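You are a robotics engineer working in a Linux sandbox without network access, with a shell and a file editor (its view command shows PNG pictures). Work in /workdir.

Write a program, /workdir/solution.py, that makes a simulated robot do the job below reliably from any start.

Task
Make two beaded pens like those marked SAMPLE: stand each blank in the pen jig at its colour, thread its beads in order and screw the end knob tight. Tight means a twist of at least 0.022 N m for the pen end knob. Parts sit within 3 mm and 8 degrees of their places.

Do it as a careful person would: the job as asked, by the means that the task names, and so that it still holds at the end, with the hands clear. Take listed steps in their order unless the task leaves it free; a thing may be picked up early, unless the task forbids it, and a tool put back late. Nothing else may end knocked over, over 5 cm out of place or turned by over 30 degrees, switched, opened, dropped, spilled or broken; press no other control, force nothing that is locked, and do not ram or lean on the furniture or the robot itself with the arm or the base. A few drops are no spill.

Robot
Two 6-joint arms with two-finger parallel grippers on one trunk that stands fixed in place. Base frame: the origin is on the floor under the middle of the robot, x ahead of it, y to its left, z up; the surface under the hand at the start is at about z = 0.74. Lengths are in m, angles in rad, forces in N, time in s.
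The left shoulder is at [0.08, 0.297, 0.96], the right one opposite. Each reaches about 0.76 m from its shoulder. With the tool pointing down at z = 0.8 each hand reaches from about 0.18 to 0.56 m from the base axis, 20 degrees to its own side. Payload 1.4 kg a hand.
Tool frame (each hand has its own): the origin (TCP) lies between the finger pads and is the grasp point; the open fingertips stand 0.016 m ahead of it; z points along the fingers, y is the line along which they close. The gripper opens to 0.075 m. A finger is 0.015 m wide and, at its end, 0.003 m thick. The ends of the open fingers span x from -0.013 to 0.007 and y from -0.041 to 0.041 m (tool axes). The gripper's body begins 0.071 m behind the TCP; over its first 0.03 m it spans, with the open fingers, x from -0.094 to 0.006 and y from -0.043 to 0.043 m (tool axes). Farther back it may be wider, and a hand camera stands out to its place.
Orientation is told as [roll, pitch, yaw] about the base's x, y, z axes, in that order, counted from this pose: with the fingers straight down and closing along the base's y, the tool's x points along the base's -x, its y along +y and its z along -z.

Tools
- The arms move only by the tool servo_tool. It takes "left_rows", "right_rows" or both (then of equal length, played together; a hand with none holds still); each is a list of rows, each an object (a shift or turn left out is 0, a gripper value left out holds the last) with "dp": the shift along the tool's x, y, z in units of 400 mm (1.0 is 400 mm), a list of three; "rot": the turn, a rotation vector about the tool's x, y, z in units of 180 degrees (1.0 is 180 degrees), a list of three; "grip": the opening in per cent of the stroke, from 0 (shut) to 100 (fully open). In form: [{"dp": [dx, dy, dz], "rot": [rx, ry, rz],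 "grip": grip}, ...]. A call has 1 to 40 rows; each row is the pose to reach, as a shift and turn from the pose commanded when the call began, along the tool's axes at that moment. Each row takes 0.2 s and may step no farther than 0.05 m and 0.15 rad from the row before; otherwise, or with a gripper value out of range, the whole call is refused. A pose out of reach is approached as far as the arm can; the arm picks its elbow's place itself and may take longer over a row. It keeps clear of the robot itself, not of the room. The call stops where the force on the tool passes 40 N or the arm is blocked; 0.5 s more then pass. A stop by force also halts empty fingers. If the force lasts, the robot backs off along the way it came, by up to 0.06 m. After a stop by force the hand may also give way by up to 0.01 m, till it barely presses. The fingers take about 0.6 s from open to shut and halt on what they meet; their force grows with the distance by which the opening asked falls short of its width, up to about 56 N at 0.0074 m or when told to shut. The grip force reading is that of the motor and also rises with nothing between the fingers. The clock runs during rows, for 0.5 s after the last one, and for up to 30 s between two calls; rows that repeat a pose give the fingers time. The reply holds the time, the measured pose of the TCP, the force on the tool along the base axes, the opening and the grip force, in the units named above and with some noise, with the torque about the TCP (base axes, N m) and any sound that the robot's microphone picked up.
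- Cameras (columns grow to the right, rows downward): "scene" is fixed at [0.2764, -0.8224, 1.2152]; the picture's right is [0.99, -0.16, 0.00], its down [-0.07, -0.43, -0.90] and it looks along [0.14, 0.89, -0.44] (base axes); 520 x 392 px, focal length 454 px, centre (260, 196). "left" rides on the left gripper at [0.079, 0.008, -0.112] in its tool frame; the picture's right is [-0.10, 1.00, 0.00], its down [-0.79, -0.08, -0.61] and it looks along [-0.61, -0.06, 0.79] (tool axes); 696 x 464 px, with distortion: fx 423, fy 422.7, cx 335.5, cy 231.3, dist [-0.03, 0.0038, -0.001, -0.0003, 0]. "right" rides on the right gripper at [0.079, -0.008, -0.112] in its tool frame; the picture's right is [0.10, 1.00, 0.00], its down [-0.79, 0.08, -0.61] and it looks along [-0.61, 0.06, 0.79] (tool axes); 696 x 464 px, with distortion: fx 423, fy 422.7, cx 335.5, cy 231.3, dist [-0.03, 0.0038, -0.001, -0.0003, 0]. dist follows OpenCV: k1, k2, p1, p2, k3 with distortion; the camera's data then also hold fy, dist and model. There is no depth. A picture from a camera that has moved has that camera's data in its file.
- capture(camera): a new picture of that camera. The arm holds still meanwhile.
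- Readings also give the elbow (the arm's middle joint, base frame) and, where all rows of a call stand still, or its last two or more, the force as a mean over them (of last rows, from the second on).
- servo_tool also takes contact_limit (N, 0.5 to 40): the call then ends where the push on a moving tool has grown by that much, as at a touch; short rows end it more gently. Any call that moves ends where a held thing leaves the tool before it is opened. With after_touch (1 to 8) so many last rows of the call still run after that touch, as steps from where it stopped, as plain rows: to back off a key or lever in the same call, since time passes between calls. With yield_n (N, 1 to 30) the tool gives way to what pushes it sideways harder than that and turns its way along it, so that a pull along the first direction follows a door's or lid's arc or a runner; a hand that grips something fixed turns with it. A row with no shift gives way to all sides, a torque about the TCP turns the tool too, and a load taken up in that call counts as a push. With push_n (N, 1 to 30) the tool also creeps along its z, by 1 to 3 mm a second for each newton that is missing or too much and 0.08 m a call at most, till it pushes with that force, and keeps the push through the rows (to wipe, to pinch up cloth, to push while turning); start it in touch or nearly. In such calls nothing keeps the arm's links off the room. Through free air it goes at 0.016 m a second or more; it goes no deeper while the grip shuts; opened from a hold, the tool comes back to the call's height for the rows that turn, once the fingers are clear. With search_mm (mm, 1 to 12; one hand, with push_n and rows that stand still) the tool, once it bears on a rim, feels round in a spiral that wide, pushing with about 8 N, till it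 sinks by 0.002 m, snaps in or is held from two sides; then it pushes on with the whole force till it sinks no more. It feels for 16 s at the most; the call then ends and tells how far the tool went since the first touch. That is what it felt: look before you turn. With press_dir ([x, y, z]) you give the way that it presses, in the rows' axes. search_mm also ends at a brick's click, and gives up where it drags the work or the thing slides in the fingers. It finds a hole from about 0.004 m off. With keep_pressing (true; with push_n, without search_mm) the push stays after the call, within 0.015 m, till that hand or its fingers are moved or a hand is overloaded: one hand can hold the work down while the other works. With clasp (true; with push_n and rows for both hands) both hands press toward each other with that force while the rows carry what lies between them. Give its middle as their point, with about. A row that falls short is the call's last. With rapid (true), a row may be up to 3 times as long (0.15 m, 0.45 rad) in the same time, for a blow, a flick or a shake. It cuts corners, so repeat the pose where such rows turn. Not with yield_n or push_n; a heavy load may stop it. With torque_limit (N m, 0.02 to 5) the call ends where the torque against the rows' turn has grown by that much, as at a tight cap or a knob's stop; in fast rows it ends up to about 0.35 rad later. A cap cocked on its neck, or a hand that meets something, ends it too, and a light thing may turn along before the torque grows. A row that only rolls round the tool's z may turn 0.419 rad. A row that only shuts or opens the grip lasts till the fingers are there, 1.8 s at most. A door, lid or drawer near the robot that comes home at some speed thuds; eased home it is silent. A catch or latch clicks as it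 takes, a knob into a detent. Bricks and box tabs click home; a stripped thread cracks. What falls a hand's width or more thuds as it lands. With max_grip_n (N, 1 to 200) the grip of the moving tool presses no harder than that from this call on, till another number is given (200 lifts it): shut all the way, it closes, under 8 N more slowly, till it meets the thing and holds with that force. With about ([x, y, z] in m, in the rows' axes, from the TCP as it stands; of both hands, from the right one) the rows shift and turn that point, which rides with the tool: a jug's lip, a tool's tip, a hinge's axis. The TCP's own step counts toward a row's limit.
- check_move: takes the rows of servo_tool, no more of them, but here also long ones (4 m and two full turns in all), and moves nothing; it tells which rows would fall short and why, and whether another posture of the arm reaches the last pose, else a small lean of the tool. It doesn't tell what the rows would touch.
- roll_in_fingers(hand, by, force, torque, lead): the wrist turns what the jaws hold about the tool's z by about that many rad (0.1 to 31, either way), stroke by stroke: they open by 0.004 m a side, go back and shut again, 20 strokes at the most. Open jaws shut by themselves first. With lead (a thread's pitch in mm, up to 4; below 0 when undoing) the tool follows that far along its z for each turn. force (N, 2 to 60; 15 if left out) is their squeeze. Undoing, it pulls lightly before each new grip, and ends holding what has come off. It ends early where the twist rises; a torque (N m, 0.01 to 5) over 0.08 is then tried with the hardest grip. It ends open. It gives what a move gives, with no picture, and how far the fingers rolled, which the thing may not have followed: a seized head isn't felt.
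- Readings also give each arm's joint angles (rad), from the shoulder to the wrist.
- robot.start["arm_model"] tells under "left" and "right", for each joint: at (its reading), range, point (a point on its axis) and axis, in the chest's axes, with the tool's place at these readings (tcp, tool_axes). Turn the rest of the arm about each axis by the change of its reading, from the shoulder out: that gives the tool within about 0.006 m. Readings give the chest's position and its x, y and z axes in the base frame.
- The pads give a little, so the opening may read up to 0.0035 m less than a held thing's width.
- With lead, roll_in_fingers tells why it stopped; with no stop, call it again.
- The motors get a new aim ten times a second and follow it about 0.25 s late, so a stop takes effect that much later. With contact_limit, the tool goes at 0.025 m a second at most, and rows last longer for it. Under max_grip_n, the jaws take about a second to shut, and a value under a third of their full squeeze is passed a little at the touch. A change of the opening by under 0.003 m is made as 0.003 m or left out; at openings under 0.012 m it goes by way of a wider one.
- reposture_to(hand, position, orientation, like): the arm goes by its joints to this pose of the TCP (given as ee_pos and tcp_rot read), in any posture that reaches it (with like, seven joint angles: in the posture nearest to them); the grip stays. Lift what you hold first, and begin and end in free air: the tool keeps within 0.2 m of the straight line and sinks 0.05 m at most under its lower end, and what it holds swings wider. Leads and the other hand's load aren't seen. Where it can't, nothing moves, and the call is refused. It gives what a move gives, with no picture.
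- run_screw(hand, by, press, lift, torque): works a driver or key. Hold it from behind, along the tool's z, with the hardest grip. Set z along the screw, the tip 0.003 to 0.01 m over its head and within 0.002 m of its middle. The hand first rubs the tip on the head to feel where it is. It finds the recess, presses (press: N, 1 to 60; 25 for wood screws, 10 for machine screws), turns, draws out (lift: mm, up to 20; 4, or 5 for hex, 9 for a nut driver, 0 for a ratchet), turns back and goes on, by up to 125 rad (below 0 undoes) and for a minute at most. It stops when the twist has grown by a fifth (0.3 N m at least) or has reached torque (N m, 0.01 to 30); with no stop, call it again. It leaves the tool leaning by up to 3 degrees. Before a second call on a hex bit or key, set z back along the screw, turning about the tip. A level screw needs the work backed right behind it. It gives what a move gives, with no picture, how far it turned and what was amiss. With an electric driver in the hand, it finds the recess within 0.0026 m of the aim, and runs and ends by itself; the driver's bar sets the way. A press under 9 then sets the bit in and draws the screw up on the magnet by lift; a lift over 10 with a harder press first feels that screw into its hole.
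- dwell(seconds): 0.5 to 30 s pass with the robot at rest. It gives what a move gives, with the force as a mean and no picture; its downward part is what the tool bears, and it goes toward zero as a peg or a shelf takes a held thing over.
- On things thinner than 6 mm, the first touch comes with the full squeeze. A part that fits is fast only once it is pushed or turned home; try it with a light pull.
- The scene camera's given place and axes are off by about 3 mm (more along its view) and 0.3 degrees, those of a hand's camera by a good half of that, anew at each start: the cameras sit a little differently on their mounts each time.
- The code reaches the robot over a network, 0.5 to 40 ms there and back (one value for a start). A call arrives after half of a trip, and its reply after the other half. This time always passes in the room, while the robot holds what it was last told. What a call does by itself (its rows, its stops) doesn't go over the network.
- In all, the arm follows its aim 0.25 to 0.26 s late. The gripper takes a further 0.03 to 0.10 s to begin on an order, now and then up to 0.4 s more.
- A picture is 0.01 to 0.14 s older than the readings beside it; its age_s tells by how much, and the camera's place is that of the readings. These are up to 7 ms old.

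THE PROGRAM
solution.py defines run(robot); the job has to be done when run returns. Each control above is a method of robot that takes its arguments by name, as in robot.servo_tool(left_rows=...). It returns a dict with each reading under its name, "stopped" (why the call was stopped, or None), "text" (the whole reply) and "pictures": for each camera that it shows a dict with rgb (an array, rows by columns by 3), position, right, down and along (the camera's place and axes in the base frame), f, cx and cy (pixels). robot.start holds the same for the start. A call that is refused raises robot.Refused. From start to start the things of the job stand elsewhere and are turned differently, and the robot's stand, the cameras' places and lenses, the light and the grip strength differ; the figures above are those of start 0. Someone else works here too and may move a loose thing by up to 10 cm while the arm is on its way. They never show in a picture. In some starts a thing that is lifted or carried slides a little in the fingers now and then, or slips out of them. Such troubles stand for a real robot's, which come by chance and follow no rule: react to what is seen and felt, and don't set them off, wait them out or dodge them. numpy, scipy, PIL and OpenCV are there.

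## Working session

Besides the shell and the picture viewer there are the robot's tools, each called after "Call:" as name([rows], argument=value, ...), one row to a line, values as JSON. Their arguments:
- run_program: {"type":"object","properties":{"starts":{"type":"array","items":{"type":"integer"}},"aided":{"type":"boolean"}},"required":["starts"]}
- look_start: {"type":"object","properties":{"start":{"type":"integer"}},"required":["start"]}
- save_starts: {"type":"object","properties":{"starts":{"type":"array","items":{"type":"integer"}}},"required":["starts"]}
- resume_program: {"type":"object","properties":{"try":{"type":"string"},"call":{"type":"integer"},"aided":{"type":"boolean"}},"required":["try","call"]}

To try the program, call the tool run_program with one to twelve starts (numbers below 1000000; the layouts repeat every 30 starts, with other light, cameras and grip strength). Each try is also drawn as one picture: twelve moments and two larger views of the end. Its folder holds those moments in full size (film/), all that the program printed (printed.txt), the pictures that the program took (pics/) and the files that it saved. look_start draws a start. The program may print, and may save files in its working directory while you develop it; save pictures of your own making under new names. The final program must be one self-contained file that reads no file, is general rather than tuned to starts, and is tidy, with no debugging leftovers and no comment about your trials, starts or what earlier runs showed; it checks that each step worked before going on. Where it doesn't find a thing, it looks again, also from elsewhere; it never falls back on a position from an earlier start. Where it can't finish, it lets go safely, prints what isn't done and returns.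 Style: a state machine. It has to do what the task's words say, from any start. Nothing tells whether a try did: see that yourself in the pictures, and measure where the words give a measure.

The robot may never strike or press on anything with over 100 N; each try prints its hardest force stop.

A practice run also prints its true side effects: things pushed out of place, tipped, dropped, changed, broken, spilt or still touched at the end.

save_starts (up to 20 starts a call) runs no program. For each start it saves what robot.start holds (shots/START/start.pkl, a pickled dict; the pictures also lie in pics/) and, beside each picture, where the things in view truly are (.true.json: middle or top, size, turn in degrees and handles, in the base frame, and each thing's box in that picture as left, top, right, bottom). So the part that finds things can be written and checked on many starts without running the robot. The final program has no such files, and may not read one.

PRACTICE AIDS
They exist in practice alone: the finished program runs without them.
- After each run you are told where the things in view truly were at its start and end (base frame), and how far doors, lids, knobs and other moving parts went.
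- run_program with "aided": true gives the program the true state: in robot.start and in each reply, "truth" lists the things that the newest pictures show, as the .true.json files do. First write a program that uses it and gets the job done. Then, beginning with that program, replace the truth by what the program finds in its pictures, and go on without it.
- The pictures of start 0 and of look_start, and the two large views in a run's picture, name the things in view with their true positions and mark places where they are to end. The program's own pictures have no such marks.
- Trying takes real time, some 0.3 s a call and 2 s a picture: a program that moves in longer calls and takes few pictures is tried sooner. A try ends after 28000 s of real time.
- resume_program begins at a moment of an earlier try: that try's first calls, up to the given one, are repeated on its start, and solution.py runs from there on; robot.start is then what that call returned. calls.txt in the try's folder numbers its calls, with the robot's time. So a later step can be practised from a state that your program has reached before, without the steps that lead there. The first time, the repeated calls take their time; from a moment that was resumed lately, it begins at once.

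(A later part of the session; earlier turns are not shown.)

```bash
cd /workdir; cat src/50_parts.py
```

```text
# ---------------------------------------------------------------- parts and their outlines

@dataclass(frozen=True)
class Colour:
    """A range of hue (degrees), saturation and brightness (the table has 100)."""
    hue: float
    spread: float
    pale: float
    vivid: float = 2.0
    dark: float = 22.0
    bright: float = 999.0
    bleaches: bool = False      # in strong light it shows as white

    def likeness(self, hsv):
        off = abs((hsv[..., 0] - self.hue + 180) % 360 - 180)
        terms = [(self.spread - off) / (0.4 * self.spread), (hsv[..., 1] - self.pale) / (0.03 + 0.25 * abs(self.pale)),
                 (self.vivid - hsv[..., 1]) / 0.06, (hsv[..., 2] - self.dark) / (1 + 0.25 * self.dark),
                 (self.bright - hsv[..., 2]) / (0.3 * self.bright)]
        glare = [(hsv[..., 2] - 135) / 30, (0.2 - hsv[..., 1]) / 0.06]
        return np.maximum(np.clip(terms, 0, 1).prod(0), self.bleaches * np.clip(glare, 0, 1).prod(0)).astype(np.float32)


class Contrast:
    """Stands in for the colour of a colourless part in a hand: lighter than the fingers and unlike the wall behind."""

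    @staticmethod
    def likeness(hsv):
        fingers, wall = np.percentile(hsv[..., 2], (15, 70)) + 1
        terms = [(hsv[..., 2] / fingers - 1.4) / 0.4, (abs(hsv[..., 2] / wall - 1) - 0.04) / 0.1]
        return cv2.morphologyEx(np.clip(terms, 0, 1).prod(0).astype(np.float32), cv2.MORPH_OPEN, np.ones((5, 5)))


def lathe(*profile):
    """Points of a solid of revolution from pairs of radius and height in mm."""
    turns = np.arange(18) * 20 * DEG
    return np.array([(r * math.cos(a), r * math.sin(a), z) for r, z in profile for a in turns]) * [1.008 * MM, 1.008 * MM, MM]


def block(size, bevel):
    corners = np.array(list(itertools.product((-0.5, 0.5), repeat=3)))
    return np.vstack([corners * (np.array(size) - 2 * bevel * (1 - face)) for face in np.eye(3)]) * MM


@dataclass(eq=False)
class Kind:
    """A sort of part: its colour and the points whose hull is its shape, with z along its bore."""
    name: str
    colour: Colour
    points: np.ndarray
    bores: tuple = (-1, 1)      # the ends at which a hole shows
    square: bool = False        # it has to be gripped by opposite faces
    cut: tuple = ()             # the ends at which the shape merely leaves off
    ribbed: bool = False        # it has a ribbed dome
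    blank: bool = False
    least: float = 0.55         # a poorer fit than this shows something else

    @property
    def size(self):
        return np.ptp(self.points, axis=0)

    @property
    def middle(self):
        return self.points.min(0) + self.size / 2

    @property
    def height(self):
        return self.size[2]

    @property
    def radius(self):
        return norm(self.points[:, :2]).max()

    def unsteadiness(self, rotations):
        """From 0 where the part lies on a face or on its side to 1 where it needs something to lean on."""
        up = rotations[:, 2]
        steady = (up ** 4).sum(1) if self.square else up[:, 2] ** 4 + (1 - up[:, 2] ** 2) ** 2
        upside_down = np.maximum(-up[:, 2] - 0.2, 0) * (len(self.bores) == 1)
        return np.sqrt(np.maximum(2 - 2 * steady, 0)) * (self.points is not BALL) * (1 + 2 * self.ribbed) + 10 * upside_down


BALL = lathe(*[(math.sqrt(81 - z * z), z) for z in (-8, -6.2, -3.4, 0, 3.4, 6.2, 8)])
CUBE = block((15, 15, 15), 0.7)
PINK, TEAL = Colour(345, 22, 0.2), Colour(178, 30, 0.2)
WOOD, BRASS = Colour(30, 14, 0.28), Colour(44, 22, 0.16)
WHITE, BLACK, ANY_COLOUR = Colour(0, 999, -1, 0.18, 106), Colour(0, 999, -1, 0.38, 0, 70), Colour(0, 999, -1, dark=-1)
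GOLD = Kind('gold spacer', Colour(40, 15, 0.42), lathe((6.6, -4), (8, -2.6), (8, 2.6), (6.6, 4)))
KNOB = Kind('end knob', WHITE, bores=(-1,), ribbed=True, least=0.45,
            points=lathe((6.2, -7.75), (6.9, -7), (6.9, 0.8), (6.2, 3.8), (4.5, 6.1), (2.2, 7.4), (0, 7.75)))
CREAM = Kind('cream ball', Colour(48, 34, 0.055, 0.34, 65, bleaches=True), BALL)
DAISY = Kind('yellow daisy', Colour(52, 19, 0.24), lathe((9, -5), (10.1, -3.8), (10.1, 3.8), (9, 5)))
BARREL = Kind('white barrel', WHITE, lathe((5, -10.5), (6.6, -6.5), (7.4, -2.2), (7.4, 2.2), (6.6, 6.5), (5, 10.5)))
BOOK = Kind('red book', Colour(0, 14, 0.48), block((17.8, 11.8, 21.8), 0.7), square=True)
BEADS = [GOLD, CREAM, DAISY, BARREL, BOOK,
         Kind('pink ball', Colour(340, 19, 0.2, 0.68), BALL),
         Kind('green ball', Colour(116, 36, 0.2), BALL),
         Kind('blue ball', Colour(218, 24, 0.3), BALL),
         Kind('purple cube', Colour(270, 26, 0.26), CUBE, square=True),
         Kind('orange cube', Colour(24, 12, 0.5), CUBE, square=True)]
PALE = (CREAM, BARREL, KNOB)
LOOKALIKES = PALE + (GOLD, DAISY)       # strong light bleaches them all
# A blank's origin is the middle of its barrel.
BLANK_FOOT, BLANK_COLLAR, BLANK_TIP = -0.049, 0.039, 0.115
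BLANKS = {name: Kind(f'{name} blank', colour, lathe((6, -35), (6, 35)), bores=(), blank=True)
          for name, colour in (('pink', PINK), ('teal', TEAL))}
ROD, ROD_MIDDLE = Kind('rod', BRASS, lathe((1.5, -38), (1.5, 38)), bores=()), 0.077 * UP
RINGS = {name: Kind(f'{name} ring', colour, lathe((14, 0)), bores=())
         for name, colour in (('pink', Colour(328, 44, 0.08)), ('teal', TEAL))}
HOLDER = Kind('blank holder', WOOD, block((120, 60, 40), 0), bores=())
BOARD = Kind('bead board', Colour(36, 24, 0.16), block((180, 95, 12), 0), bores=())


def to_hsv(rgb):
    return cv2.cvtColor(np.ascontiguousarray(rgb, np.float32), cv2.COLOR_RGB2HSV)


def blur(image, sigma):
    return cv2.GaussianBlur(image, (0, 0), sigma)


def slopes(image):
    return [cv2.Sobel(image, cv2.CV_32F, *order, scale=0.125) for order in ((1, 0), (0, 1))]


class Patch:
    """The piece of a picture where a part is expected, seen head-on, as evidence for that kind of part."""
    RAYS = np.stack([np.cos(np.arange(48) * 7.5 * DEG), np.sin(np.arange(48) * 7.5 * DEG)], 1).astype(np.float32)
    SIDES = RAYS[np.arange(48) % 3 != 2] @ rot_z(3.75 * DEG)[:2, :2].astype(np.float32)

    def __init__(self, view, pose, kind, hidden, margin=0.012):
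        self.kind, self.middle = kind, kind.middle
        self.points = kind.points - self.middle
        point = pose.apply(self.middle)
        ahead = unit(point - view.camera.p)
        right = unit(np.cross(ahead, UP + 0.001))
        self.frame = Pose(view.camera.p, np.array([right, np.cross(ahead, right), ahead]).T)
        self.close = view.scale(point) > 1.7 / MM
        self.step = max(0.3 * MM, 0.7 / view.scale(point), norm(self.points).max() / 110)
        self.zoom = norm(point - view.camera.p) / self.step
        self.half = int((norm(self.points).max() + margin) / self.step)
        grid = (np.moveaxis(np.mgrid[:2 * self.half + 1, :2 * self.half + 1][::-1], 0, -1) - self.half) * self.step
        pixels = view.project(point + grid @ self.frame.R[:, :2].T)
        self.rgb = sample(view.balanced(), pixels)
        clear = np.float32(view.inside(pixels, 1) & (sample(np.float32(hidden), pixels) < 0.01))
        inner = blur(cv2.erode(clear, np.ones((3, 3))), 1.0) ** 2
        usual = np.median(self.rgb.max(2)[clear > 0]) if clear.any() else 100
        likeness = kind.colour.likeness(to_hsv(blur(self.rgb, 0.7) * (100 / np.clip(usual, 40, 125))))
        shade = np.log(blur(self.rgb, 1.0) + 12)
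        light = shade.mean(2, keepdims=True)
        across, down = slopes(np.dstack([light, 1.5 * (shade - light)]))
        xx, yy, xy = (across * across).sum(2), (down * down).sum(2), (across * down).sum(2)
        peak = cv2.dilate(xx + yy, np.ones((5, 5))) + 0.012 ** 2
        self.edges = np.dstack([(xx - yy) / peak, 2 * xy / peak, *(3.6 * s for s in slopes(blur(likeness, 1.3)))]) * inner[..., None]
        self.grain = np.dstack([blur(self.edges[..., :2], 1.3), light, clear])
        self.area = np.dstack([blur(likeness * clear, 1.5), clear, light])

    def pixels(self, local):
        return (local[..., :2] / local[..., 2:] * self.zoom + self.half).astype(np.float32)

    def outline(self, centres, axes):
        """For each pose: the middle in the patch, and points and normals around the outline."""
        middle = self.pixels(centres)[:, None]
        corners = self.pixels(centres[:, None] + self.points @ axes.transpose(0, 2, 1)) - middle
        rim = np.take_along_axis(corners, (corners @ self.RAYS.T).argmax(1)[..., None], 1)
        chords = np.roll(rim, -1, 1) - rim
        lengths = norm(chords).astype(float) + 1e-4
        walked = np.cumsum(lengths / lengths.sum(1, keepdims=True))
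        wanted = (np.arange(len(rim) * 40) + 0.5) / 40
        k = np.searchsorted(walked, wanted)
        left = (walked[k] - wanted) * np.repeat(lengths.sum(1), 40)
        along = unit(chords.reshape(-1, 2)[k])
        points = (rim + chords).reshape(-1, 2)[k] - left[:, None] * along
        return middle, points.reshape(-1, 40, 2), (along[:, ::-1] * [1, -1]).reshape(-1, 40, 2)

    def colouring(self, centres):
        """For upright parts at these places: the share of the near side that has their colour, less that beside them."""
        near = -unit(level(self.frame.R[:, 2]))
        radius, height = self.kind.size[:2].mean() / 2, self.kind.height
        face = [0.9 * radius * rot_z(turn) @ near + rise * height * UP
                for turn in np.linspace(-0.8, 0.8, 5) for rise in np.linspace(-0.35, 0.35, 5)]
        beside = [(self.kind.radius + 1.2 * MM) * sign * self.frame.R[:, 0] for sign in (-1, 1)]
        face, beside = (sample(self.area, self.pixels(self.frame.local(centres[:, None] + spots)))[..., 0].mean(1)
                        for spots in (face, beside))
        return face - 0.5 * beside

    @staticmethod
    def across(edges, normal):
        """From 1 where an edge in the picture runs across the normal to -1 where it runs along it."""
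        x, y = normal[..., 0], normal[..., 1]
        return (x * x - y * y) * edges[..., 0] + 2 * x * y * edges[..., 1]

    def ribs(self, centres, axes):
        """How well the picture shows a dome with rough ribs above a smoothly shaded skirt, judged along circles."""
        ring, pole = self.RAYS @ axes[:, :, :2].transpose(0, 2, 1), axes[:, None, :, 2]
        score = 0
        for latitude, drop, weight in ((0.7, 0, 0.25), (0.4, 0, 0.2), (0.15, 0, 0.2), (0, 0.5, 0.2), (0, 2.5, -0.4), (0, 5.5, -0.25)):
            outward = math.cos(latitude) * ring + math.sin(latitude) * pole
            points = centres[:, None] + (0.7 - drop) * MM * pole + 6.9 * MM * outward
            facing = np.maximum(-(outward * unit(points)).sum(2) - 0.25, 0)
            grain = sample(self.grain, self.pixels(points))
            bend = 2 * grain[..., 2] - np.roll(grain[..., 2], 1, 1) - np.roll(grain[..., 2], -1, 1)
            worth = weight * (np.tanh((bend / 0.06) ** 2) - 0.3) - 0.24 * (weight < 0) * self.across(grain, unit(pole[..., :2]))
            score += (worth * grain[..., 3] * facing).sum(1) / (facing.sum(1) + 2)
        return score

    def match(self, positions, rotations):
        """How well the part in each of these poses explains the patch, and how much of its outline is in view."""
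        centres, axes = self.frame.local(positions + rotations @ self.middle), self.frame.R.T @ rotations
        middle, rim, normal = self.outline(centres, axes)
        bore = axes[:, :, 2]
        counts = np.ones(rim.shape[:2])
        for end in self.kind.cut:
            counts *= end * (normal * unit(bore[:, None, :2])).sum(2) < 0.3
        if self.kind.ribbed and self.kind.colour is WHITE:      # where it faces down, bright metal mirrors the table
            counts *= np.clip(0.6 - normal[..., 1], 0.3, 1)
        edges = sample(self.edges, middle + rim)
        contour = self.across(edges, normal) - 0.6 * (normal * edges[..., 2:]).sum(2)
        inside, outside = sample(self.area, middle + 0.65 * rim), sample(self.area, middle + rim + 1.8 * MM / self.step * normal)
        score = ((contour + 0.6 * (inside[..., 0] - outside[..., 0])) * counts).sum(1) / counts.sum(1)
        for end in self.kind.bores:
            mouth = centres + end * self.kind.height / 2 * bore
            facing = np.clip((-end * (bore * unit(mouth)).sum(1) - 0.2) / 0.35, 0, 1)
            ring = self.RAYS[::6] @ axes[:, :, :2].transpose(0, 2, 1)
            hole, land = (sample(self.area, self.pixels(mouth[:, None] + r * ring)) for r in (1.1 * MM, 3.6 * MM))
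            dark = np.tanh((land[..., 2] - hole[..., 2].mean(1, keepdims=True)) / 0.25) * land[..., 1] * hole[..., 1]
            score += 0.5 * facing * (np.sort(dark, 1)[:, :6].mean(1) - 0.25 * hole[..., 1].mean(1))
        if self.kind.ribbed and self.close:
            score += self.ribs(centres, axes)
        return score, (sample(self.area, middle + rim)[..., 1] * counts).sum(1) / counts.sum(1)


@dataclass
class Fit:
    pose: Pose
    score: float        # the match, less the doubt about the pose
    quality: float      # the match of what is in view
    seen: float         # the share of the outline that is in view


def fit_pose(patches, guesses, spread, turn=(0, 0, 0), doubt=None, rounds=9, keep=4):
    """Climb from the best guesses to the pose that the patches show.

    spread maps unit noise to a shift, turn scales the noise about the part's own axes, and
    doubt(positions, rotations) is taken off the match."""
    random = np.random.default_rng(0)

    def judge(positions, rotations):
        score, seen = np.mean([patch.match(positions, rotations) for patch in patches], 0)
        return score - (doubt(positions, rotations) if doubt else 0), score, seen

    positions, rotations = np.array([g.p for g in guesses]), np.array([g.R for g in guesses])
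    best = np.argsort(-judge(positions, rotations)[0])[:keep]
    positions, rotations = positions[best], rotations[best]
    brood = 120 // len(best)
    for size in np.geomspace(1, 0.07, rounds):
        noise = random.normal(size=(len(best), brood, 6)) * size
        noise[:, 0] = 0
        noise[:, 1::3, 3:] = 0
        positions = (positions[:, None] + noise[..., :3] @ np.transpose(spread)).reshape(-1, 3)
        rotations = np.repeat(rotations, brood, 0) @ Rotation.from_rotvec(noise[..., 3:].reshape(-1, 3) * turn).as_matrix()
        worth, score, seen = judge(positions, rotations)
        best = worth.reshape(-1, brood).argmax(1) + brood * np.arange(len(best))
        positions, rotations = positions[best], rotations[best]
    k = worth[best].argmax()
    return Fit(Pose(positions[k], rotations[k]), worth[best[k]], score[best[k]] / max(seen[best[k]], 0.35), seen[best[k]])


def forgiving(patches, fit):
    """The same fit, judged with each picture allowed to be a little off."""
    offsets = np.array([(u, v, 0) for u in np.linspace(-2, 2, 9) for v in np.linspace(-2, 2, 9)])
    gains = []
    for patch in patches:
        score = patch.match(fit.pose.p + MM * offsets @ patch.frame.R.T, np.tile(fit.pose.R, (len(offsets), 1, 1)))[0]
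        gains.append((score - 0.02 * norm(offsets) ** 2).max() - score[len(offsets) // 2])
    return Fit(fit.pose, fit.score + np.mean(gains), fit.quality + np.mean(gains) / max(fit.seen, 0.35), fit.seen)


def track(patches, prior, reach, turn=(0, 0, 0), trust=0.25, free=np.eye(3)):
    """Fit a pose that is expected within reach of prior, along the columns of free, and within these turns about its own axes."""
    noise = np.random.default_rng(1).normal(size=(400, 6)) * np.linspace(0, 1, 400)[:, None]
    guesses = [Pose(prior.p + free @ n[:3] * reach / 2, prior.R @ rot_exp(n[3:] * turn)) for n in noise]

    def doubt(positions, rotations):
        shift = norm(positions - prior.p) / (3 * MM)
        twist = (2 - 2 * rotations[:, :, 2] @ prior.R[:, 2]) / (10 * DEG) ** 2
        return trust * (np.log1p(shift ** 2 / 2) + 0.6 * np.log1p(twist / 2))

    return fit_pose(patches, guesses, 1.5 * MM * free, np.minimum(turn, 0.1), doubt, 11)
```

```bash
cd /workdir; cat dev/trace_dev.py | head -120; ls dev; ls -d runs/* | tr '\n' ' '; for r in runs/*; do [ -d $r/trace ] && echo -n "$r "; done; ls runs/052_start87
```

```text
"""dev only: logging, recording and checkpoints around pens.py"""
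import weakref,sys,pickle,io,os,time,traceback,functools,importlib.util,shutil
sys.path.insert(0,'/workdir/dev')
import pens as P
from pens import *
np.set_printoptions(precision=1,suppress=True,linewidth=220)
SING={'k:'+k.name:k for k in BEADS+[KNOB,HOLDER,BOARD]+list(BLANKS.values())+list(RINGS.values())};SING['ball']=BALL
BYID={id(v):k for k,v in SING.items()}
RGB={}
class Pk(pickle.Pickler):
    def persistent_id(s,o):
        if id(o) in BYID: return BYID[id(o)]
        if id(o) in RGB: return ('rgb',RGB[id(o)][0])
        if isinstance(o,Proxy): return 'robot'
@functools.lru_cache(400)
def rgb_of(path): return np.ascontiguousarray(cv2.imread(path)[...,::-1])
class Un(pickle.Unpickler):
    robot=None
    def persistent_load(s,k):
        if k=='robot': return s.robot
        if isinstance(k,tuple):
            a=rgb_of(k[1]);RGB[id(a)]=(k[1],a);return a
        return SING[k]
def dumps(o): b=io.BytesIO();Pk(b).dump(o);return b.getvalue()
def loads(b,robot=None): u=Un(io.BytesIO(b));u.robot=robot;return u.load()
def events(d):
    f=open(d+'/events.pkl','rb')
    while True:
        try: yield pickle.load(f)
        except EOFError: return
class Proxy:
    def __init__(s,r): s.r=r;s.calls=0;s.start=r.start;s.Refused=r.Refused;s.truth=[];s.time=0
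    def __getattr__(s,n):
        def f(**k):
            s.calls+=1;r=getattr(s.r,n)(**k);s.time=r.get('time',s.time)
            if n=='capture': s.truth=r.get('truth') or []
            if r.get('stopped'): print('   STOP',s.calls,r['stopped'][:110])
            for l in r.get('text','').split('\n'):
                if 'sound' in l or 'heard' in l: print('   SOUND',s.calls,l)
                elif l.strip() and not l.startswith(('left_','right_','time','chest')) and n!='capture' and 'allow a turn' not in l and 'every row' not in l and 'stops so far' not in l and 'commanded pose is now' not in l: print('   TEXT',s.calls,l[:400])
            s.keys=list(r)
            return r
        return f
def near(views,kind,p):
    key='knob' if kind is KNOB else kind.name.split()[0]+' pen' if 'blank' in kind.name else kind.name
    c=[t for v in views for t in getattr(v,'truth',[]) if key in t['name']]
    if not c: return '-'
    t=min(c[::-1],key=lambda t:norm(np.array(t['centre'])-p));c=np.array(t['centre'])-.033*UP*('blank' in kind.name)
    return f"e{(p-c)*1e3} T{t['tilt']}"
def tilt(R): return angle_between(R[:,2],UP)/DEG
def main(robot,resume=None,until=None,start=None,quick=False):
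    rb=Proxy(robot);os.makedirs('v',exist_ok=True);os.makedirs('ck',exist_ok=True);ev=open('events.pkl','wb');shutil.copy('/workdir/dev/pens.py','pens_used.py')
    out=sys.stdout;sys.stdout=open('log.txt','w',buffering=1)
    look=Rig.look
    def mylook(self,name):
        v=look(self,name);v.truth=rb.truth;v.call=rb.calls;p=os.path.abspath(f'v/{rb.calls}.jpg')
        cv2.imwrite(p,v.rgb[...,::-1],[cv2.IMWRITE_JPEG_QUALITY,97,cv2.IMWRITE_JPEG_SAMPLING_FACTOR,cv2.IMWRITE_JPEG_SAMPLING_FACTOR_444]);RGB[id(v.rgb)]=(p,None);weakref.finalize(v.rgb,RGB.pop,id(v.rgb),None);return v
    Rig.look=mylook
    mv=open('moves.txt','w');send=Rig.send
    def mysend(s,paths,gaps=None,**o):
        cut=quick and 'torque_limit' in o
        if cut: paths={h:p[:max(1,int(len(p)*.6))] for h,p in paths.items()}
        r=send(s,paths,gaps,**o) or cut and 'torque' or None
        for h in paths: print(rb.calls,h.name[0],len(paths[h]),'t%.1f'%rb.time,'grip',h.pose.apply(GRIP)*1e3,'lag',(h.pose.apply(GRIP)-h.aim.apply(GRIP))*1e3,'dq',np.round((h.read-h.told)/DEG,2).tolist(),'gap%.1f'%(h.gap*1e3),'F',s.reply[h.name+'_contact_force'],o or '',file=mv,flush=True)
        return r
    Rig.send=mysend
    def rec(owner,name,show):
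        f=getattr(owner,name)
        def g(*a,**k):
            b=dumps((a,k));r=None
            try: r=f(*a,**k);return r
            finally:
                pickle.dump((rb.calls,job.state.value,name,b,dumps(r)),ev);ev.flush()
                try: t=show(r,*a,**k) if r is not None else 'None'
                except Exception as e: t=repr(e)
                if t: print(f'   {rb.calls} {name}',t)
        setattr(owner,name,g)
    rec(P,'register',lambda r,v,h,o:f'{r}')
    rec(P,'follow_held',lambda r,p,h,vs,*a:f'n{len(vs)} q{r.quality:.2f} seen{r.seen:.2f} loc{p.pose.p*1e3} tilt{tilt(r.pose.R):.1f} {near(vs,p.kind,r.pose.p)}')
    rec(P,'follow_loose',lambda r,p,vs,*a:f'd{(r.p-p.pose.p)*1e3} {near(vs,p.kind,r.p)}')
    rec(P,'find_marks',lambda r,m,p,vs,*a,**k:f'{m[0].name} q{r.quality:.2f} seen{r.seen:.2f} d{(r.pose.p-p)*1e3} at{r.pose.p*1e3}'+(f' foot{(job.foot-r.pose.p)*1e3}' if job.held else ''))
    rec(P,'find_tip',lambda r,m,p,vs,*a:f'q{r[1]:.2f} d{(r[0]-p)*1e3} at{r[0]*1e3} foot{(job.foot-r[0])*1e3}')
    rec(Scene,'shows_part',lambda r,s,n,i,vs:f'{n} {i} {r}')
    rec(Scene,'read_sample',lambda r,s,n,vs:' '.join(k.name for k in r))
    rec(Scene,'find_loose',None)
    loc=Scene.locate
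    rec(Scene,'locate_blank',lambda r,s,g,vs:f'q{r.quality:.2f} {near(vs,r.kind,r.pose.p)}')
    def myloc(s,k,p,vs):
        if len(vs)>5: return loc(s,k,p,vs)
        b=dumps(((s,k,p,vs),{}));r=loc(s,k,p,vs);pickle.dump((rb.calls,job.state.value,'locate',b,dumps(r)),ev)
        print(f'   {rb.calls} locate',k.name,r and f'q{r.quality:.2f} at{r.pose.p*1e3} tilt{tilt(r.pose.R):.0f} {near(vs,k,r.pose.p)}');return r
    Scene.locate=myloc
    gr=Planner.grasps
    def mygr(s,p,n,direct_only=False):
      for g in gr(s,p,n,direct_only):
        if not direct_only:
            def yp(R): return f'{heading(ahead(R))/DEG:.0f}/{math.atan2(R[:,2]@ahead(R),-R[2,2])/DEG:.0f}'
            print('   grasp',g and f'{g.hand.name} {yp(g.pose.R)} g{(g.gap-g.width)*1e3:.0f} z{g.pose.apply(GRIP)[2]*1e3:.0f}>'+('RELAY' if g.delivery is None else yp(g.delivery)))
        yield g
    Planner.grasps=mygr
    st=Rig.settle
    def myst(s,h,g,*a,**k):
        c=rb.calls;r=st(s,h,g,*a,**k);print(f'   {rb.calls} settle n{rb.calls-c} miss{(h.pose.p-g.p)*1e3}'+' RAISED'*(r is not g));return r
    Rig.settle=myst
    gp=Rig.grip
    def mygp(s,h,gap,**k):
        gp(s,h,gap,**k)
        if gap==0 and (job.state.value!='tighten' or k.get('max_grip_n')==22): print(f'   {rb.calls} grip {h.gap*1e3:.1f} F{s.reply[h.name+"_grip_force"]} z{h.pose.apply(GRIP)[2]*1e3:.1f}')
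    Rig.grip=mygp
    if resume:
        job,rb.calls=loads(open(resume,'rb').read(),rb);job.rig.note(robot.start)
    if resume:
        for k,v in dict(errands=[],retried=False,misses=0,seated=None).items(): job.__dict__.setdefault(k,v)
        for h in job.rig.hands: h.__dict__.setdefault('adrift',False)
    else: job=Job(rb)
    if start: start(job)
    t0=time.time();log=[]
    while job.state is not State.DONE:
        open(f'ck/{rb.calls}_{job.state.value}.pkl','wb').write(dumps((job,rb.calls)))
        if until and until(job): break
__pycache__
base.py
build.sh
collect2.py
collect3.py
collect4.py
crop.py
data.py
ed.py
errs.py
errs2.py
go.sh
kfit.py
knobset.py
lg.sh
m.py
mont.py
ov.py
pens.py
picks.py
pm.py
pnp.py
pnp2.py
recon.py
reheld.py
sfm.py
sfm2.py
sfm2show.py
tfirst.py
tfix.py
tknob.py
tloc.py
tlook.py
tloose.py
tplan.py
tplan2.py
tplan3.py
tplan4.py
trace_dev.py
trod.py
tsample.py
tsample2.py
tsample3.py
tscene.py
tside.py
tsurvey.py
why.py
xp.py
runs/002_start1 runs/004_start0 runs/005_start0 runs/005_start1 runs/005_start8 runs/006_start0 runs/006_start1 runs/007_start0 runs/007_start1 runs/008_start0 runs/009_start0 runs/010_start0 runs/011_start1 runs/011_start10 runs/011_start11 runs/011_start16 runs/011_start17 runs/011_start18 runs/011_start2 runs/011_start22 runs/011_start28 runs/011_start5 runs/011_start8 runs/012_start0 runs/013_start0 runs/014_start0 runs/015_start0 runs/016_start0 runs/017_start0 runs/018_start0 runs/019_start0 runs/020_start0 runs/021_start0 runs/022_start0 runs/023_start0 runs/024_start0 runs/025_start0 runs/025_start1 runs/025_start2 runs/025_start3 runs/026_start1 runs/026_start10 runs/026_start13 runs/026_start16 runs/026_start17 runs/026_start18 runs/026_start2 runs/026_start20 runs/026_start22 runs/026_start28 runs/026_start5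 runs/026_start8 runs/027_start10 runs/027_start18 runs/027_start20 runs/027_start22 runs/027_start28 runs/028_start3 runs/028_start4 runs/028_start7 runs/028_start9 runs/029_start9 runs/030_start9 runs/031_start9 runs/032_start9 runs/033_start9 runs/034_start9 runs/035_start30 runs/035_start31 runs/035_start33 runs/035_start35 runs/035_start37 runs/035_start48 runs/036_start0 runs/037_start0 runs/038_start60 runs/038_start67 runs/039_start61 runs/039_start62 runs/039_start63 runs/039_start65 runs/039_start70 runs/039_start76 runs/039_start78 runs/039_start97 runs/040_start0 runs/041_start41 runs/041_start47 runs/041_start50 runs/041_start52 runs/042_start41 runs/042_start50 runs/043_start36 runs/043_start42 runs/043_start43 runs/043_start44 runs/043_start45 runs/043_start49 runs/044_start45 runs/045_start45 runs/046_start45 runs/047_start45 runs/048_start45 runs/049_start34 runs/049_start38 runs/049_start39 runs/049_start51 runs/049_start53 runs/049_start54 runs/049_start55 runs/049_start56 runs/050_start51 runs/051_start57 runs/051_start58 runs/052_start59 runs/052_start66 runs/052_start71 runs/052_start73 runs/052_start75 runs/052_start80 runs/052_start81 runs/052_start84 runs/052_start85 runs/052_start87 calls.txt
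ck
events.pkl
film
film.png
log.txt
moves.txt
pens_used.py
pics
printed.txt
solution.py
v
```

```bash
cd /workdir; cat dev/why.py | head -30; cat src/00_head.py; grep -n "ROD\b\|BRASS" src/*.py
```

```text
import sys;sys.path.insert(0,'/workdir/dev')
from ov import *
def job_at(run,ck):
    class R: Refused=KeyError
    return loads(open(glob.glob(rundir(run)+'/ck/'+ck+'*')[0],'rb').read(),R())[0]
def report(rig,scene,hand,q,gap,tag):
    other=rig.other(hand);theirs=other.spheres(other.told,other.gap,True);sp=hand.spheres(q,gap,True);space=scene.space()
    d=space.distances(sp);i,j=np.unravel_index(d.argmin(),d.shape);p=hand.pose_at(q)
    print(tag,hand.name,'tcp',p.p*1e3,'yaw%.0f pitch%.0f'%(heading(ahead(p.R))/DEG,math.atan2(p.R[:,2]@ahead(p.R),-p.R[2,2])/DEG),'q',q/DEG,'clear%.1f'%(space.clearance(sp)*1e3),'sphere',i-len(sp),sp[i]*1e3,'solid',space.solids[j]*1e3,'sep%.1f'%(separation(sp,theirs)*1e3))
def dry():
    def send(s,paths,gaps=None,**o):
        for h,p in paths.items():
            h.told=p[-1].copy();h.read=h.told.copy()
            if gaps and gaps.get(h): h.gap=gaps[h]
    Rig.send=send;Rig.playable=lambda s,h,p:len(p)
"""Make two beaded pens: stand the blanks in the jig, thread the beads, screw the knobs on.

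The arms calibrate themselves from their own pictures, find every part by fitting
its shape to what the cameras show, and line parts up with the rod while one hand
holds the part and the other hand's camera watches from the side.
"""
import collections
import contextlib
import copy
import dataclasses
import enum
import itertools
import math
import re
from dataclasses import dataclass

import cv2
import numpy as np
from scipy import ndimage
from scipy.optimize import least_squares
from scipy.sparse.csgraph import shortest_path
from scipy.spatial.distance import cdist
from scipy.spatial.transform import Rotation

MM = 1e-3
DEG = math.pi / 180
UP = np.array([0.0, 0.0, 1.0])
NO_TURN = np.eye(3)
SIDEWAYS = np.diag([1.0, 1.0, 0.0])
TABLE = 0.74


class Setback(Exception):
    """A step did not work out and has to be tried again or given up."""


src/50_parts.py:84:WOOD, BRASS = Colour(30, 14, 0.28), Colour(44, 22, 0.16)
src/50_parts.py:105:ROD, ROD_MIDDLE = Kind('rod', BRASS, lathe((1.5, -38), (1.5, 38)), bores=()), 0.077 * UP
src/60_scene.py:362:            patches = patches_of(ROD, pose.apply(ROD_MIDDLE), views, solids)
src/60_scene.py:386:        patches = patches_of(Kind('rod', BRASS, lathe((1.5, -half), (1.5, half)), bores=(), cut=(-1, 1)), point, views, self.tall_solids(name))
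src/75_look.py:113:    marks = [Kind('rod', BRASS, lathe((1.5, -length / MM), (1.5, 0)), bores=(), cut=(-1,)) for length in (min(free, 0.03), 0.005)]
src/75_look.py:119:    beyond = Kind('rod', BRASS, lathe((1.5, 1.5), (1.5, 6)), bores=(), cut=(-1, 1))
```

```bash
cd /workdir; cat src/60_scene.py
```

```text
# ---------------------------------------------------------------- what stands on the table

JIG_TOP, SAMPLE_TOP, HOLDER_TOP = TABLE + 0.05, TABLE + 0.045, TABLE + 0.04
FELT, RIM = TABLE + 0.008, TABLE + 0.012
STANDING = TABLE + 0.055        # the height of a standing blank's origin
TIP = STANDING + BLANK_TIP      # the height of the rod's tip
STACK = 0.07                    # the beads of one pen
TRUNK = Solid(0, 0, 0, 0.858, 0, 0.336, 0.74)       # the robot's own base, with the margin that its guard keeps
CELL = 2 * MM
GRID = np.moveaxis(np.mgrid[0.17:0.8:CELL, -0.62:0.5:CELL], 0, -1)
ANY_WAY = Rotation.random(700, random_state=0).as_matrix()


@dataclass(eq=False)
class Part:
    kind: Kind
    pose: Pose
    quality: float = 0.0
    checked: bool = False       # a hand has had a close look at it

    @property
    def axis(self):
        return self.pose.R[:, 2]

    @property
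    def claim(self):
        """Which of two fits at one place to believe; a knob is so plain that a bead would fit as one too."""
        return self.quality - 0.25 * (self.kind is KNOB)

    @property
    def upright(self):
        return abs(self.axis[2]) > math.cos(12 * DEG)

    @property
    def solids(self):
        body = Solid.around(self.pose.apply(self.kind.points))
        if self.kind.blank:
            return [body, Solid.around(self.pose.apply(lathe((1.5, BLANK_FOOT / MM), (1.5, BLANK_TIP / MM))))]
        if not self.kind.square and abs(self.axis[2]) > 0.99:
            return [Solid(body.x, body.y, body.low, body.high, self.kind.radius)]
        return [body]


def distinct(parts):
    """Of several fits at one place only the likeliest."""
    kept = []
    for part in sorted(filter(None, parts), key=lambda part: -part.claim):
        if all(norm(part.pose.p - other.pose.p) > 0.012 for other in kept):
            kept.append(part)
    return kept


def mosaic(views, z, solids=()):
    """The median of what the pictures show at one height, as hue, saturation and brightness on the grid."""
    points = np.dstack([GRID, np.full(GRID.shape[:2], z)])
    layers = []
    for view in views:
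        colour = view.table_colour()
        exposure = 1 if colour is None else 100 / np.mean(colour * view.gain)
        image = view.balanced() * np.float32(exposure)
        image[view.cover(5) | view.mask([solid.corners for solid in solids], 2)] = np.nan
        pixels, sight = view.project(points), points - view.camera.p
        layers.append(sample(image, pixels))
        layers[-1][~view.inside(pixels) | (norm(sight) > 0.52) | (unit(sight)[..., 2] > -0.45)
                   | (sight @ view.camera.R[:, 2] < 0.05)] = np.nan
    layers = np.sort(layers, 0)
    count = np.isfinite(layers).sum(0, keepdims=True)
    return to_hsv(np.nan_to_num(np.take_along_axis(layers, count // 2, 0)[0]))


def peaks(response, count, least):
    """The grid places of the highest local maxima."""
    tops = np.argwhere((response == cv2.dilate(response, np.ones((7, 7)))) & (response > least))
    return [GRID[tuple(top)] for top in sorted(tops, key=lambda top: -response[tuple(top)])[:count]]


def blobs(image, sigma=2.6):
    """High at bright spots, but not along bright lines."""
    across, down = slopes(blur(image, sigma))
    (xx, xy), (_, yy) = slopes(across), slopes(down)
    return -4 * sigma ** 2 * ((xx + yy) / 2 + np.hypot((xx - yy) / 2, xy))


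def evened(hsv):
    """A mosaic with the shading of the table taken out."""
    usual = cv2.medianBlur(np.uint8(np.where(hsv[..., 2] > 0, hsv[..., 2], 100).clip(0, 255)), 21)
    return hsv * np.dstack([np.ones(usual.shape + (2,)), 100 / np.clip(usual, 50, 125)])


def cell_at(place):
    return tuple(np.clip(np.round((place[:2] - GRID[0, 0]) / CELL).astype(int), 0, np.array(GRID.shape[:2]) - 1))


def footprint(solids, grow):
    mask = np.zeros(GRID.shape[:2], np.uint8)
    for solid in solids:
        corners = (dataclasses.replace(solid, radius=solid.radius + grow).corners[:, :2] - GRID[0, 0]) / CELL
        cv2.fillConvexPoly(mask, cv2.convexHull(np.int32(np.round(corners[:, ::-1]))), 1)
    return mask > 0


def patches_of(kind, point, views, solids=(), most=5, margin=0.012):
    """Evidence from the nearest pictures in which the point is in plain view."""
    patches = []
    for view in sorted(views, key=lambda view: norm(view.camera.p - point)):
        pixel = view.project(point)
        if view.camera.local(point)[2] > 0.05 and view.inside(pixel, 8) and len(patches) < most:
            hidden = view.cover(2) | view.mask([s.corners for s in solids if s.may_hide(point, view.camera.p)], 2)
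            if not hidden[int(pixel[1]), int(pixel[0])]:
                patches.append(Patch(view, Pose(point, np.eye(3)), kind, hidden, margin))
    return patches


def stub(blank):
    """What shows of a standing blank's barrel, about the blank's own origin."""
    return Kind(blank.name, blank.colour, lathe((6, 0), (6, 35)), bores=(), cut=(-1,))


def scatter(point, reach, step, turns=(0,)):
    offsets = np.arange(-reach, reach + step / 2, step)
    return [Pose(point + [dx, dy, 0], rot_z(turn)) for dx in offsets for dy in offsets for turn in turns]


def fit_upright(kind, point, views, solids=(), reach=0.006, turns=(0,)):
    """Fit an upright thing whose height is known."""
    patches = patches_of(kind, point, views, solids, margin=reach + 0.008)
    if not patches:
        return Fit(Pose(point, np.eye(3)), 0.0, 0.0, 0.0)
    return fit_pose(patches, scatter(point, reach, reach / 3, turns), np.diag([reach / 3, reach / 3, MM]),
                    (0, 0, 0.06 * (len(turns) > 1)), lambda p, R: 0.02 * ((p[:, 2] - point[2]) / MM) ** 2)


class Scene:
    """The jig, the samples, the loose things and how far each pen has got."""

    def __init__(self):
        self.holes = {}         # the mouth of each colour's hole in the jig
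        self.samples = {}       # the origin of each colour's sample pen
        self.fixtures = []
        self.holder = []
        self.boards = []
        self.clutter = []
        self.parts = []
        self.pens = {}          # what is threaded on each blank that stands in the jig

    def on_axis(self, name, z):
        return np.r_[self.holes[name][:2], z]

    def progress(self, name):
        """How many parts a pen bears; -1 before its blank stands."""
        return len(self.pens[name]) if name in self.pens else -1

    def stack_top(self, name, count=None):
        """The height up to which a pen is filled by its first so many parts."""
        return STANDING + BLANK_COLLAR + sum(kind.height for kind in self.pens[name][:count])

    def pen_solids(self, name):
        x, y, _ = self.holes[name]
        collar, top = self.stack_top(name, 0), self.stack_top(name) + 0.004 * (KNOB in self.pens[name])
        solids = [Solid(x, y, TABLE, collar, 0.008), Solid(x, y, TABLE, TIP, 0.004)]
        return solids + [Solid(x, y, collar, top, 0.013)] * bool(self.pens[name])

    def tall_solids(self, without=None):
        return (self.fixtures + self.holder + [s for name in self.pens if name != without for s in self.pen_solids(name)]
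                + [s for part in self.parts if part.kind.blank and part is not without for s in part.solids])

    def space(self, without=None):
        """Everything that the arms have to keep clear of, but for one part or the pen of one colour."""
        solids = self.tall_solids(without) + self.clutter + [TRUNK]
        solids += [s for part in self.parts if not part.kind.blank and part is not without for s in part.solids]
        for board in self.boards:
            solids.append(dataclasses.replace(board, high=FELT))
            for sign in (-1, 1):
                end, side = board.frame.apply(sign * (board.halves - 2 * MM) * np.eye(3)[:2])
                solids += [Solid(*end[:2], TABLE, RIM, 0, 4 * MM, board.width, board.yaw),
                           Solid(*side[:2], TABLE, RIM, 0, board.length, 4 * MM, board.yaw)]
        return Space(solids)

    def supports(self, point):
        """The heights on which a thing at this place may rest."""
        for board in self.boards:
            inside = (board.halves - abs(board.frame.local(point)))[:2].min()
            if inside > -0.008:
                return np.array([FELT] if inside > 0.014 else [TABLE, FELT, RIM])
        return np.array([TABLE])

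    def seat(self, part):
        """Where a loose part's origin is if it rests squarely on what is under it."""
        gaps = self.supports(part.pose.p) - part.pose.apply(part.kind.points)[:, 2].min()
        return part.pose.p + UP * (0 if part.kind.blank else min(gaps, key=abs))

    def find_fixtures(self, views):
        """The jig and the block of samples each bear a pink and a teal ring, the one on wood, the other on white."""
        top = mosaic(views, (JIG_TOP + SAMPLE_TOP) / 2)
        distance = norm(np.moveaxis(np.mgrid[-10:11, -10:11], 0, -1)) * CELL
        ring, land = abs(distance - 0.0105) < 0.003, distance > 0.016
        template = np.float32(ring / ring.sum() - 0.5 * land / land.sum())
        pinks, teals = (peaks(cv2.filter2D(kind.colour.likeness(top), -1, template), 8, 0.12) for kind in RINGS.values())
        pairs = [(a, b) for a in pinks for b in teals if abs(norm(a - b) - 0.07) < 0.012]
        jigs, samples = [], []
        for pair in pairs:
            face = Solid(*np.mean(pair, 0), 0, 0, 0, 0.12, 0.05, heading(pair[0] - pair[1]))
            _, saturation, brightness = np.median(top[footprint([face], 0)], 0)
            if saturation > 0.22:
                jigs.append([fit_upright(kind, np.r_[place, JIG_TOP], views) for kind, place in zip(RINGS.values(), pair)])
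            elif brightness > 122:
                samples.append([fit_upright(stub(kind), np.r_[place, STANDING - JIG_TOP + SAMPLE_TOP], views, reach=0.012)
                                for kind, place in zip(BLANKS.values(), pair)])
        if not jigs or not samples:
            raise Setback('the jig or the samples are not in view')
        rings, pens = (max(options, key=lambda fits: min(fit.quality for fit in fits)) for options in (jigs, samples))
        if min(fit.quality for fit in rings + pens) < 0.5:
            raise Setback('the jig or the samples are not seen clearly')
        self.holes = {name: np.r_[fit.pose.p[:2], JIG_TOP] for name, fit in zip(BLANKS, rings)}
        self.samples = {name: fit.pose.p for name, fit in zip(BLANKS, pens)}
        self.fixtures = [Solid(x, y, TABLE, TABLE + 0.185, 0.012) for x, y, _ in self.samples.values()]
        for (a, b), high in ((self.holes.values(), JIG_TOP), (self.samples.values(), SAMPLE_TOP)):
            x, y, _ = (a + b) / 2
            self.fixtures += [Solid(x, y, TABLE, high, 0, 0.13, 0.06, heading(a - b)),
                              Solid(x, y, TABLE, TABLE + 0.003, 0, 0.17, 0.02, heading(a - b))]

    def read_sample(self, name, views):
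        """The row of beads, from the collar up, that best explains a sample pen; each picture may be a little off."""
        collar = self.samples[name] + BLANK_COLLAR * UP
        full, slack = round(STACK / MM), 9

        def evidence(patch):
            """For the patch's kind of bead at each shift aside and each height of its lower end."""
            kind = patch.kind
            aside, rise = np.mgrid[-10:11:2, -slack:full + slack][..., None] * MM
            centres = (collar + aside * patch.frame.R[:, 0] + (rise + kind.height / 2) * UP).reshape(-1, 3)
            outlines = [patch.match(centres, np.tile(rot_z(turn), (len(centres), 1, 1)))[0]
                        for turn in np.arange(8 if kind.square else 1) * math.pi / 8]
            return (np.max(outlines, 0) + 0.5 * patch.colouring(centres)).reshape(rise.shape[:2])

        worth = {}
        for kind in BEADS:
            patches = patches_of(dataclasses.replace(kind, bores=()), collar + STACK / 2 * UP, views, most=4, margin=0.046)
            if len(patches) < 2:
                raise Setback(f'the {name} sample is not in view')
            worth[kind] = round(kind.height / MM), np.array([evidence(patch) for patch in patches])

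        def rows(beads, height, total):
            if height == full:
                yield total.max((1, 2)).mean() / full - 0.02 * len(beads), beads
            for kind, (step, table) in worth.items():
                if height + step <= full:
                    yield from rows(beads + [kind], height + step, total + step * table[..., height:height + 2 * slack + 1])

        (rival, _), (merit, beads) = sorted(rows([], 0, 0), key=lambda row: row[0])[-2:]
        if merit < 0.6 or merit < rival + 0.04:
            raise Setback(f'the {name} sample is not seen clearly')
        return beads

    def find_loose(self, views):
        """Make the list of loose things anew."""
        self.holder, self.boards, self.clutter, self.parts = [], [], [], []
        self.find_holder(views)
        self.find_lying_blanks(views)
        low = mosaic(views, RIM, self.tall_solids())
        self.find_boards(BOARD.colour.likeness(low), views)
        layers = [evened(layer) for layer in (low, *(mosaic(views, z, self.tall_solids()) for z in (TABLE + 0.006, FELT + 0.012)))]
        found = []
        for kind in BEADS + [KNOB]:
            response = np.max([blobs(kind.colour.likeness(layer)) for layer in layers[:2 + (kind is KNOB)]], 0)
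            for place in peaks(response, 18 if kind is GOLD else 10, 0.18):
                found.append(self.locate(kind, np.r_[place, self.supports(np.r_[place, 0])[0] + kind.height / 2], views))
        found = distinct(found)
        glaring = [part for part in found if part.kind in PALE and part.quality < 1.3]
        self.parts += distinct(found + [self.locate(GOLD, part.pose.p, views) for part in glaring])       # it may mirror a lamp
        known = footprint(self.tall_solids() + self.boards + [s for part in self.parts for s in part.solids], 0.008)
        odd = (low[..., 2] > 0) & ~known & ((low[..., 1] > 0.25) | (abs(low[..., 2] - 105) > 60))
        odd = cv2.morphologyEx(cv2.morphologyEx(np.uint8(odd), cv2.MORPH_CLOSE, np.ones((3, 3))), cv2.MORPH_OPEN, np.ones((4, 4)))
        labels, count = ndimage.label(odd)
        for label in range(1, count + 1):
            solid = Solid.around(np.c_[GRID[labels == label], np.full((labels == label).sum(), TABLE)])
            solid.high += 0.026 if min(solid.length, solid.width) < 0.045 else 0.15
            self.clutter.append(solid)

    def find_holder(self, views):
        wood = WOOD.likeness(mosaic(views, HOLDER_TOP)) * ~footprint(self.fixtures, 0.008)
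        for place in peaks(blur(wood, 10), 1, 0.45):
            holder = fit_upright(HOLDER, np.r_[place, HOLDER_TOP - HOLDER.height / 2], views, self.tall_solids(),
                                 0.021, np.arange(0, 180, 9) * DEG).pose
            self.holder = [Solid(*holder.p[:2], TABLE, HOLDER_TOP, 0, *HOLDER.size[:2], heading(holder.R[:, 0]))]
            for kind in (kind for name, kind in BLANKS.items() if name not in self.pens):
                fits = [fit_upright(stub(kind), np.r_[holder.apply([x, 0, 0])[:2], STANDING - MM], views, reach=0.009)
                        for x in (-0.03, 0.03)]
                best = max(fits, key=lambda fit: fit.quality)
                if best.quality > 0.7:
                    self.parts.append(Part(kind, best.pose, best.quality))

    def find_lying_blanks(self, views):
        for name, kind in BLANKS.items():
            if name not in self.pens and all(part.kind is not kind for part in self.parts):
                places = peaks(blur(kind.colour.likeness(mosaic(views, FELT, self.tall_solids())), 7), 4, 0.1)
                found = [self.locate_blank(Part(kind, Pose(np.r_[place, FELT], rot_y(90 * DEG))), views) for place in places]
                self.parts += sorted(filter(None, found), key=lambda part: part.quality)[-1:]

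    def find_boards(self, wood, views):
        offsets = np.moveaxis(np.mgrid[-56:57, -56:57], 0, -1) * CELL
        turns = np.arange(0, 180, 2) * DEG
        responses = []
        for turn in turns:
            inside = (BOARD.size[:2] / 2 - abs(offsets @ rot_z(turn)[:2, :2])).min(-1)
            rim, felt = abs(inside - 2 * MM) < 3 * MM, inside > 8 * MM
            responses.append(cv2.filter2D(wood, -1, np.float32(rim / rim.sum() - felt / felt.sum()), borderType=cv2.BORDER_CONSTANT))
        for place in peaks(np.max(responses, 0), 6, 0.41):
            if all(norm(place - [board.x, board.y]) > 0.09 for board in self.boards):
                turn = turns[np.argmax([response[cell_at(place)] for response in responses])]
                fit = fit_upright(BOARD, np.r_[place, RIM - BOARD.height / 2], views, self.tall_solids(), 0.003,
                                  (turn - DEG, turn + DEG))
                self.boards.append(Solid(*fit.pose.p[:2], TABLE, RIM, 0, *BOARD.size[:2], heading(fit.pose.R[:, 0])))

    def locate(self, kind, point, views):
        """The part of this kind that rests near a point, however it lies; None if the pictures show none."""
        patches = patches_of(kind, point, views, self.tall_solids())
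        if not patches:
            return None
        supports = self.supports(point)

        def doubt(positions, rotations):
            lowest = positions[:, 2] + (rotations[:, 2] @ kind.points.T).min(1)
            return (0.012 * (abs(lowest[:, None] - supports).min(1) / MM) ** 2
                    + (0.2 if len(supports) == 1 else 0.08) * kind.unsteadiness(rotations))

        def resting(place, R):
            return [Pose(np.r_[place[:2], support - (kind.points @ R[2]).min()], R) for support in supports]

        turns = np.arange(0, 180, 15) * DEG if kind.square else (0,)
        guesses = [pose for guess in scatter(point, 0.005, 0.0025, turns) for pose in resting(guess.p, guess.R)]
        best = forgiving(patches, fit_pose(patches, guesses, 1.5 * MM * np.eye(3), (0, 0, 0.12 * kind.square), doubt))
        close = np.mean([patch.close for patch in patches])
        if best.quality < (0.1 if close >= 0.5 else 0.4):
            return None
        guesses = [pose for R in ANY_WAY[::len(supports)] for pose in resting(best.pose.p, R)]
        if kind.ribbed and close >= 0.5:
            lying = scatter((point + best.pose.p) / 2, 0.005, 0.0025, np.arange(0, 360, 20) * DEG)
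            guesses += [pose for guess in lying for pose in resting(guess.p, guess.R @ rot_y(90 * DEG))]
        turn = (0.15, 0.15, 0.15 * kind.square)
        tilted = forgiving(patches, fit_pose(patches, guesses, 1.5 * MM * np.eye(3), turn, doubt, 12, 8))
        if tilted.score > best.score + 0.09 and not Part(kind, tilted.pose).upright:
            best = tilted
        quality = best.quality * min(1.0, 0.55 + 0.25 * best.seen * len(patches))
        return Part(kind, best.pose, quality) if quality > (0.45 + 0.4 * close if kind is KNOB else 0.7 + 0.22 * close) else None

    def locate_blank(self, guess, views):
        """The blank that stands or lies near a guess; the rod tells which way a lying one points."""
        kind, point = guess.kind, guess.pose.p
        if guess.upright:
            fit = fit_upright(stub(kind), point, views, reach=0.009)
            return Part(kind, fit.pose, fit.quality) if fit.quality > 0.7 else None
        solids = self.tall_solids(guess)
        patches = patches_of(kind, point, views, solids, margin=0.024)
        if not patches:
            return None
        guesses = [Pose(pose.p, pose.R @ rot_y(90 * DEG)) for pose in scatter(point, 0.016, 0.004, np.arange(0, 180, 10) * DEG)]
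        fit = forgiving(patches, fit_pose(patches, guesses, 2 * MM * np.eye(3), (0.08, 0.08, 0), rounds=12,
                                          doubt=lambda p, R: 0.003 * ((p[:, 2] - FELT) / MM) ** 2 + R[:, 2, 2] ** 2))

        def rod_shows(pose):
            patches = patches_of(ROD, pose.apply(ROD_MIDDLE), views, solids)
            pose = Pose(pose.apply(ROD_MIDDLE), pose.R)
            return track(patches, pose, 0.003, (0.03, 0.03, 0)).score if patches else 0.0

        pose = max(fit.pose, Pose(fit.pose.p, fit.pose.R @ rot_x(math.pi)), key=rod_shows)
        return Part(kind, pose, fit.quality) if fit.quality > 0.8 else None

    def shows_part(self, name, index, views):
        """Whether the pictures show a pen's part, or at -1 its barrel, where it belongs; None if they cannot tell.

        A bead counts as missing only where the bare rod shows in its place."""
        if index < 0:
            kind, point = stub(BLANKS[name]), self.on_axis(name, STANDING)
        else:
            kind = self.pens[name][index]
            point = self.on_axis(name, self.stack_top(name, index) + kind.height / 2)
        patches = patches_of(kind, point, views, self.tall_solids(name))
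        if not patches:
            return None
        pose = Pose(point, NO_TURN)
        shown = bool(forgiving(patches, track(patches, pose, 0.006, (0, 0, 1.0 * kind.square), 0.1)).quality > kind.least)
        if shown or index < 0:
            return shown
        half = kind.height / 2 / MM - 1
        patches = patches_of(Kind('rod', BRASS, lathe((1.5, -half), (1.5, half)), bores=(), cut=(-1, 1)), point, views, self.tall_solids(name))
        return False if patches and forgiving(patches, track(patches, pose, 0.006, trust=0.1, free=SIDEWAYS)).quality > 0.7 else None
```

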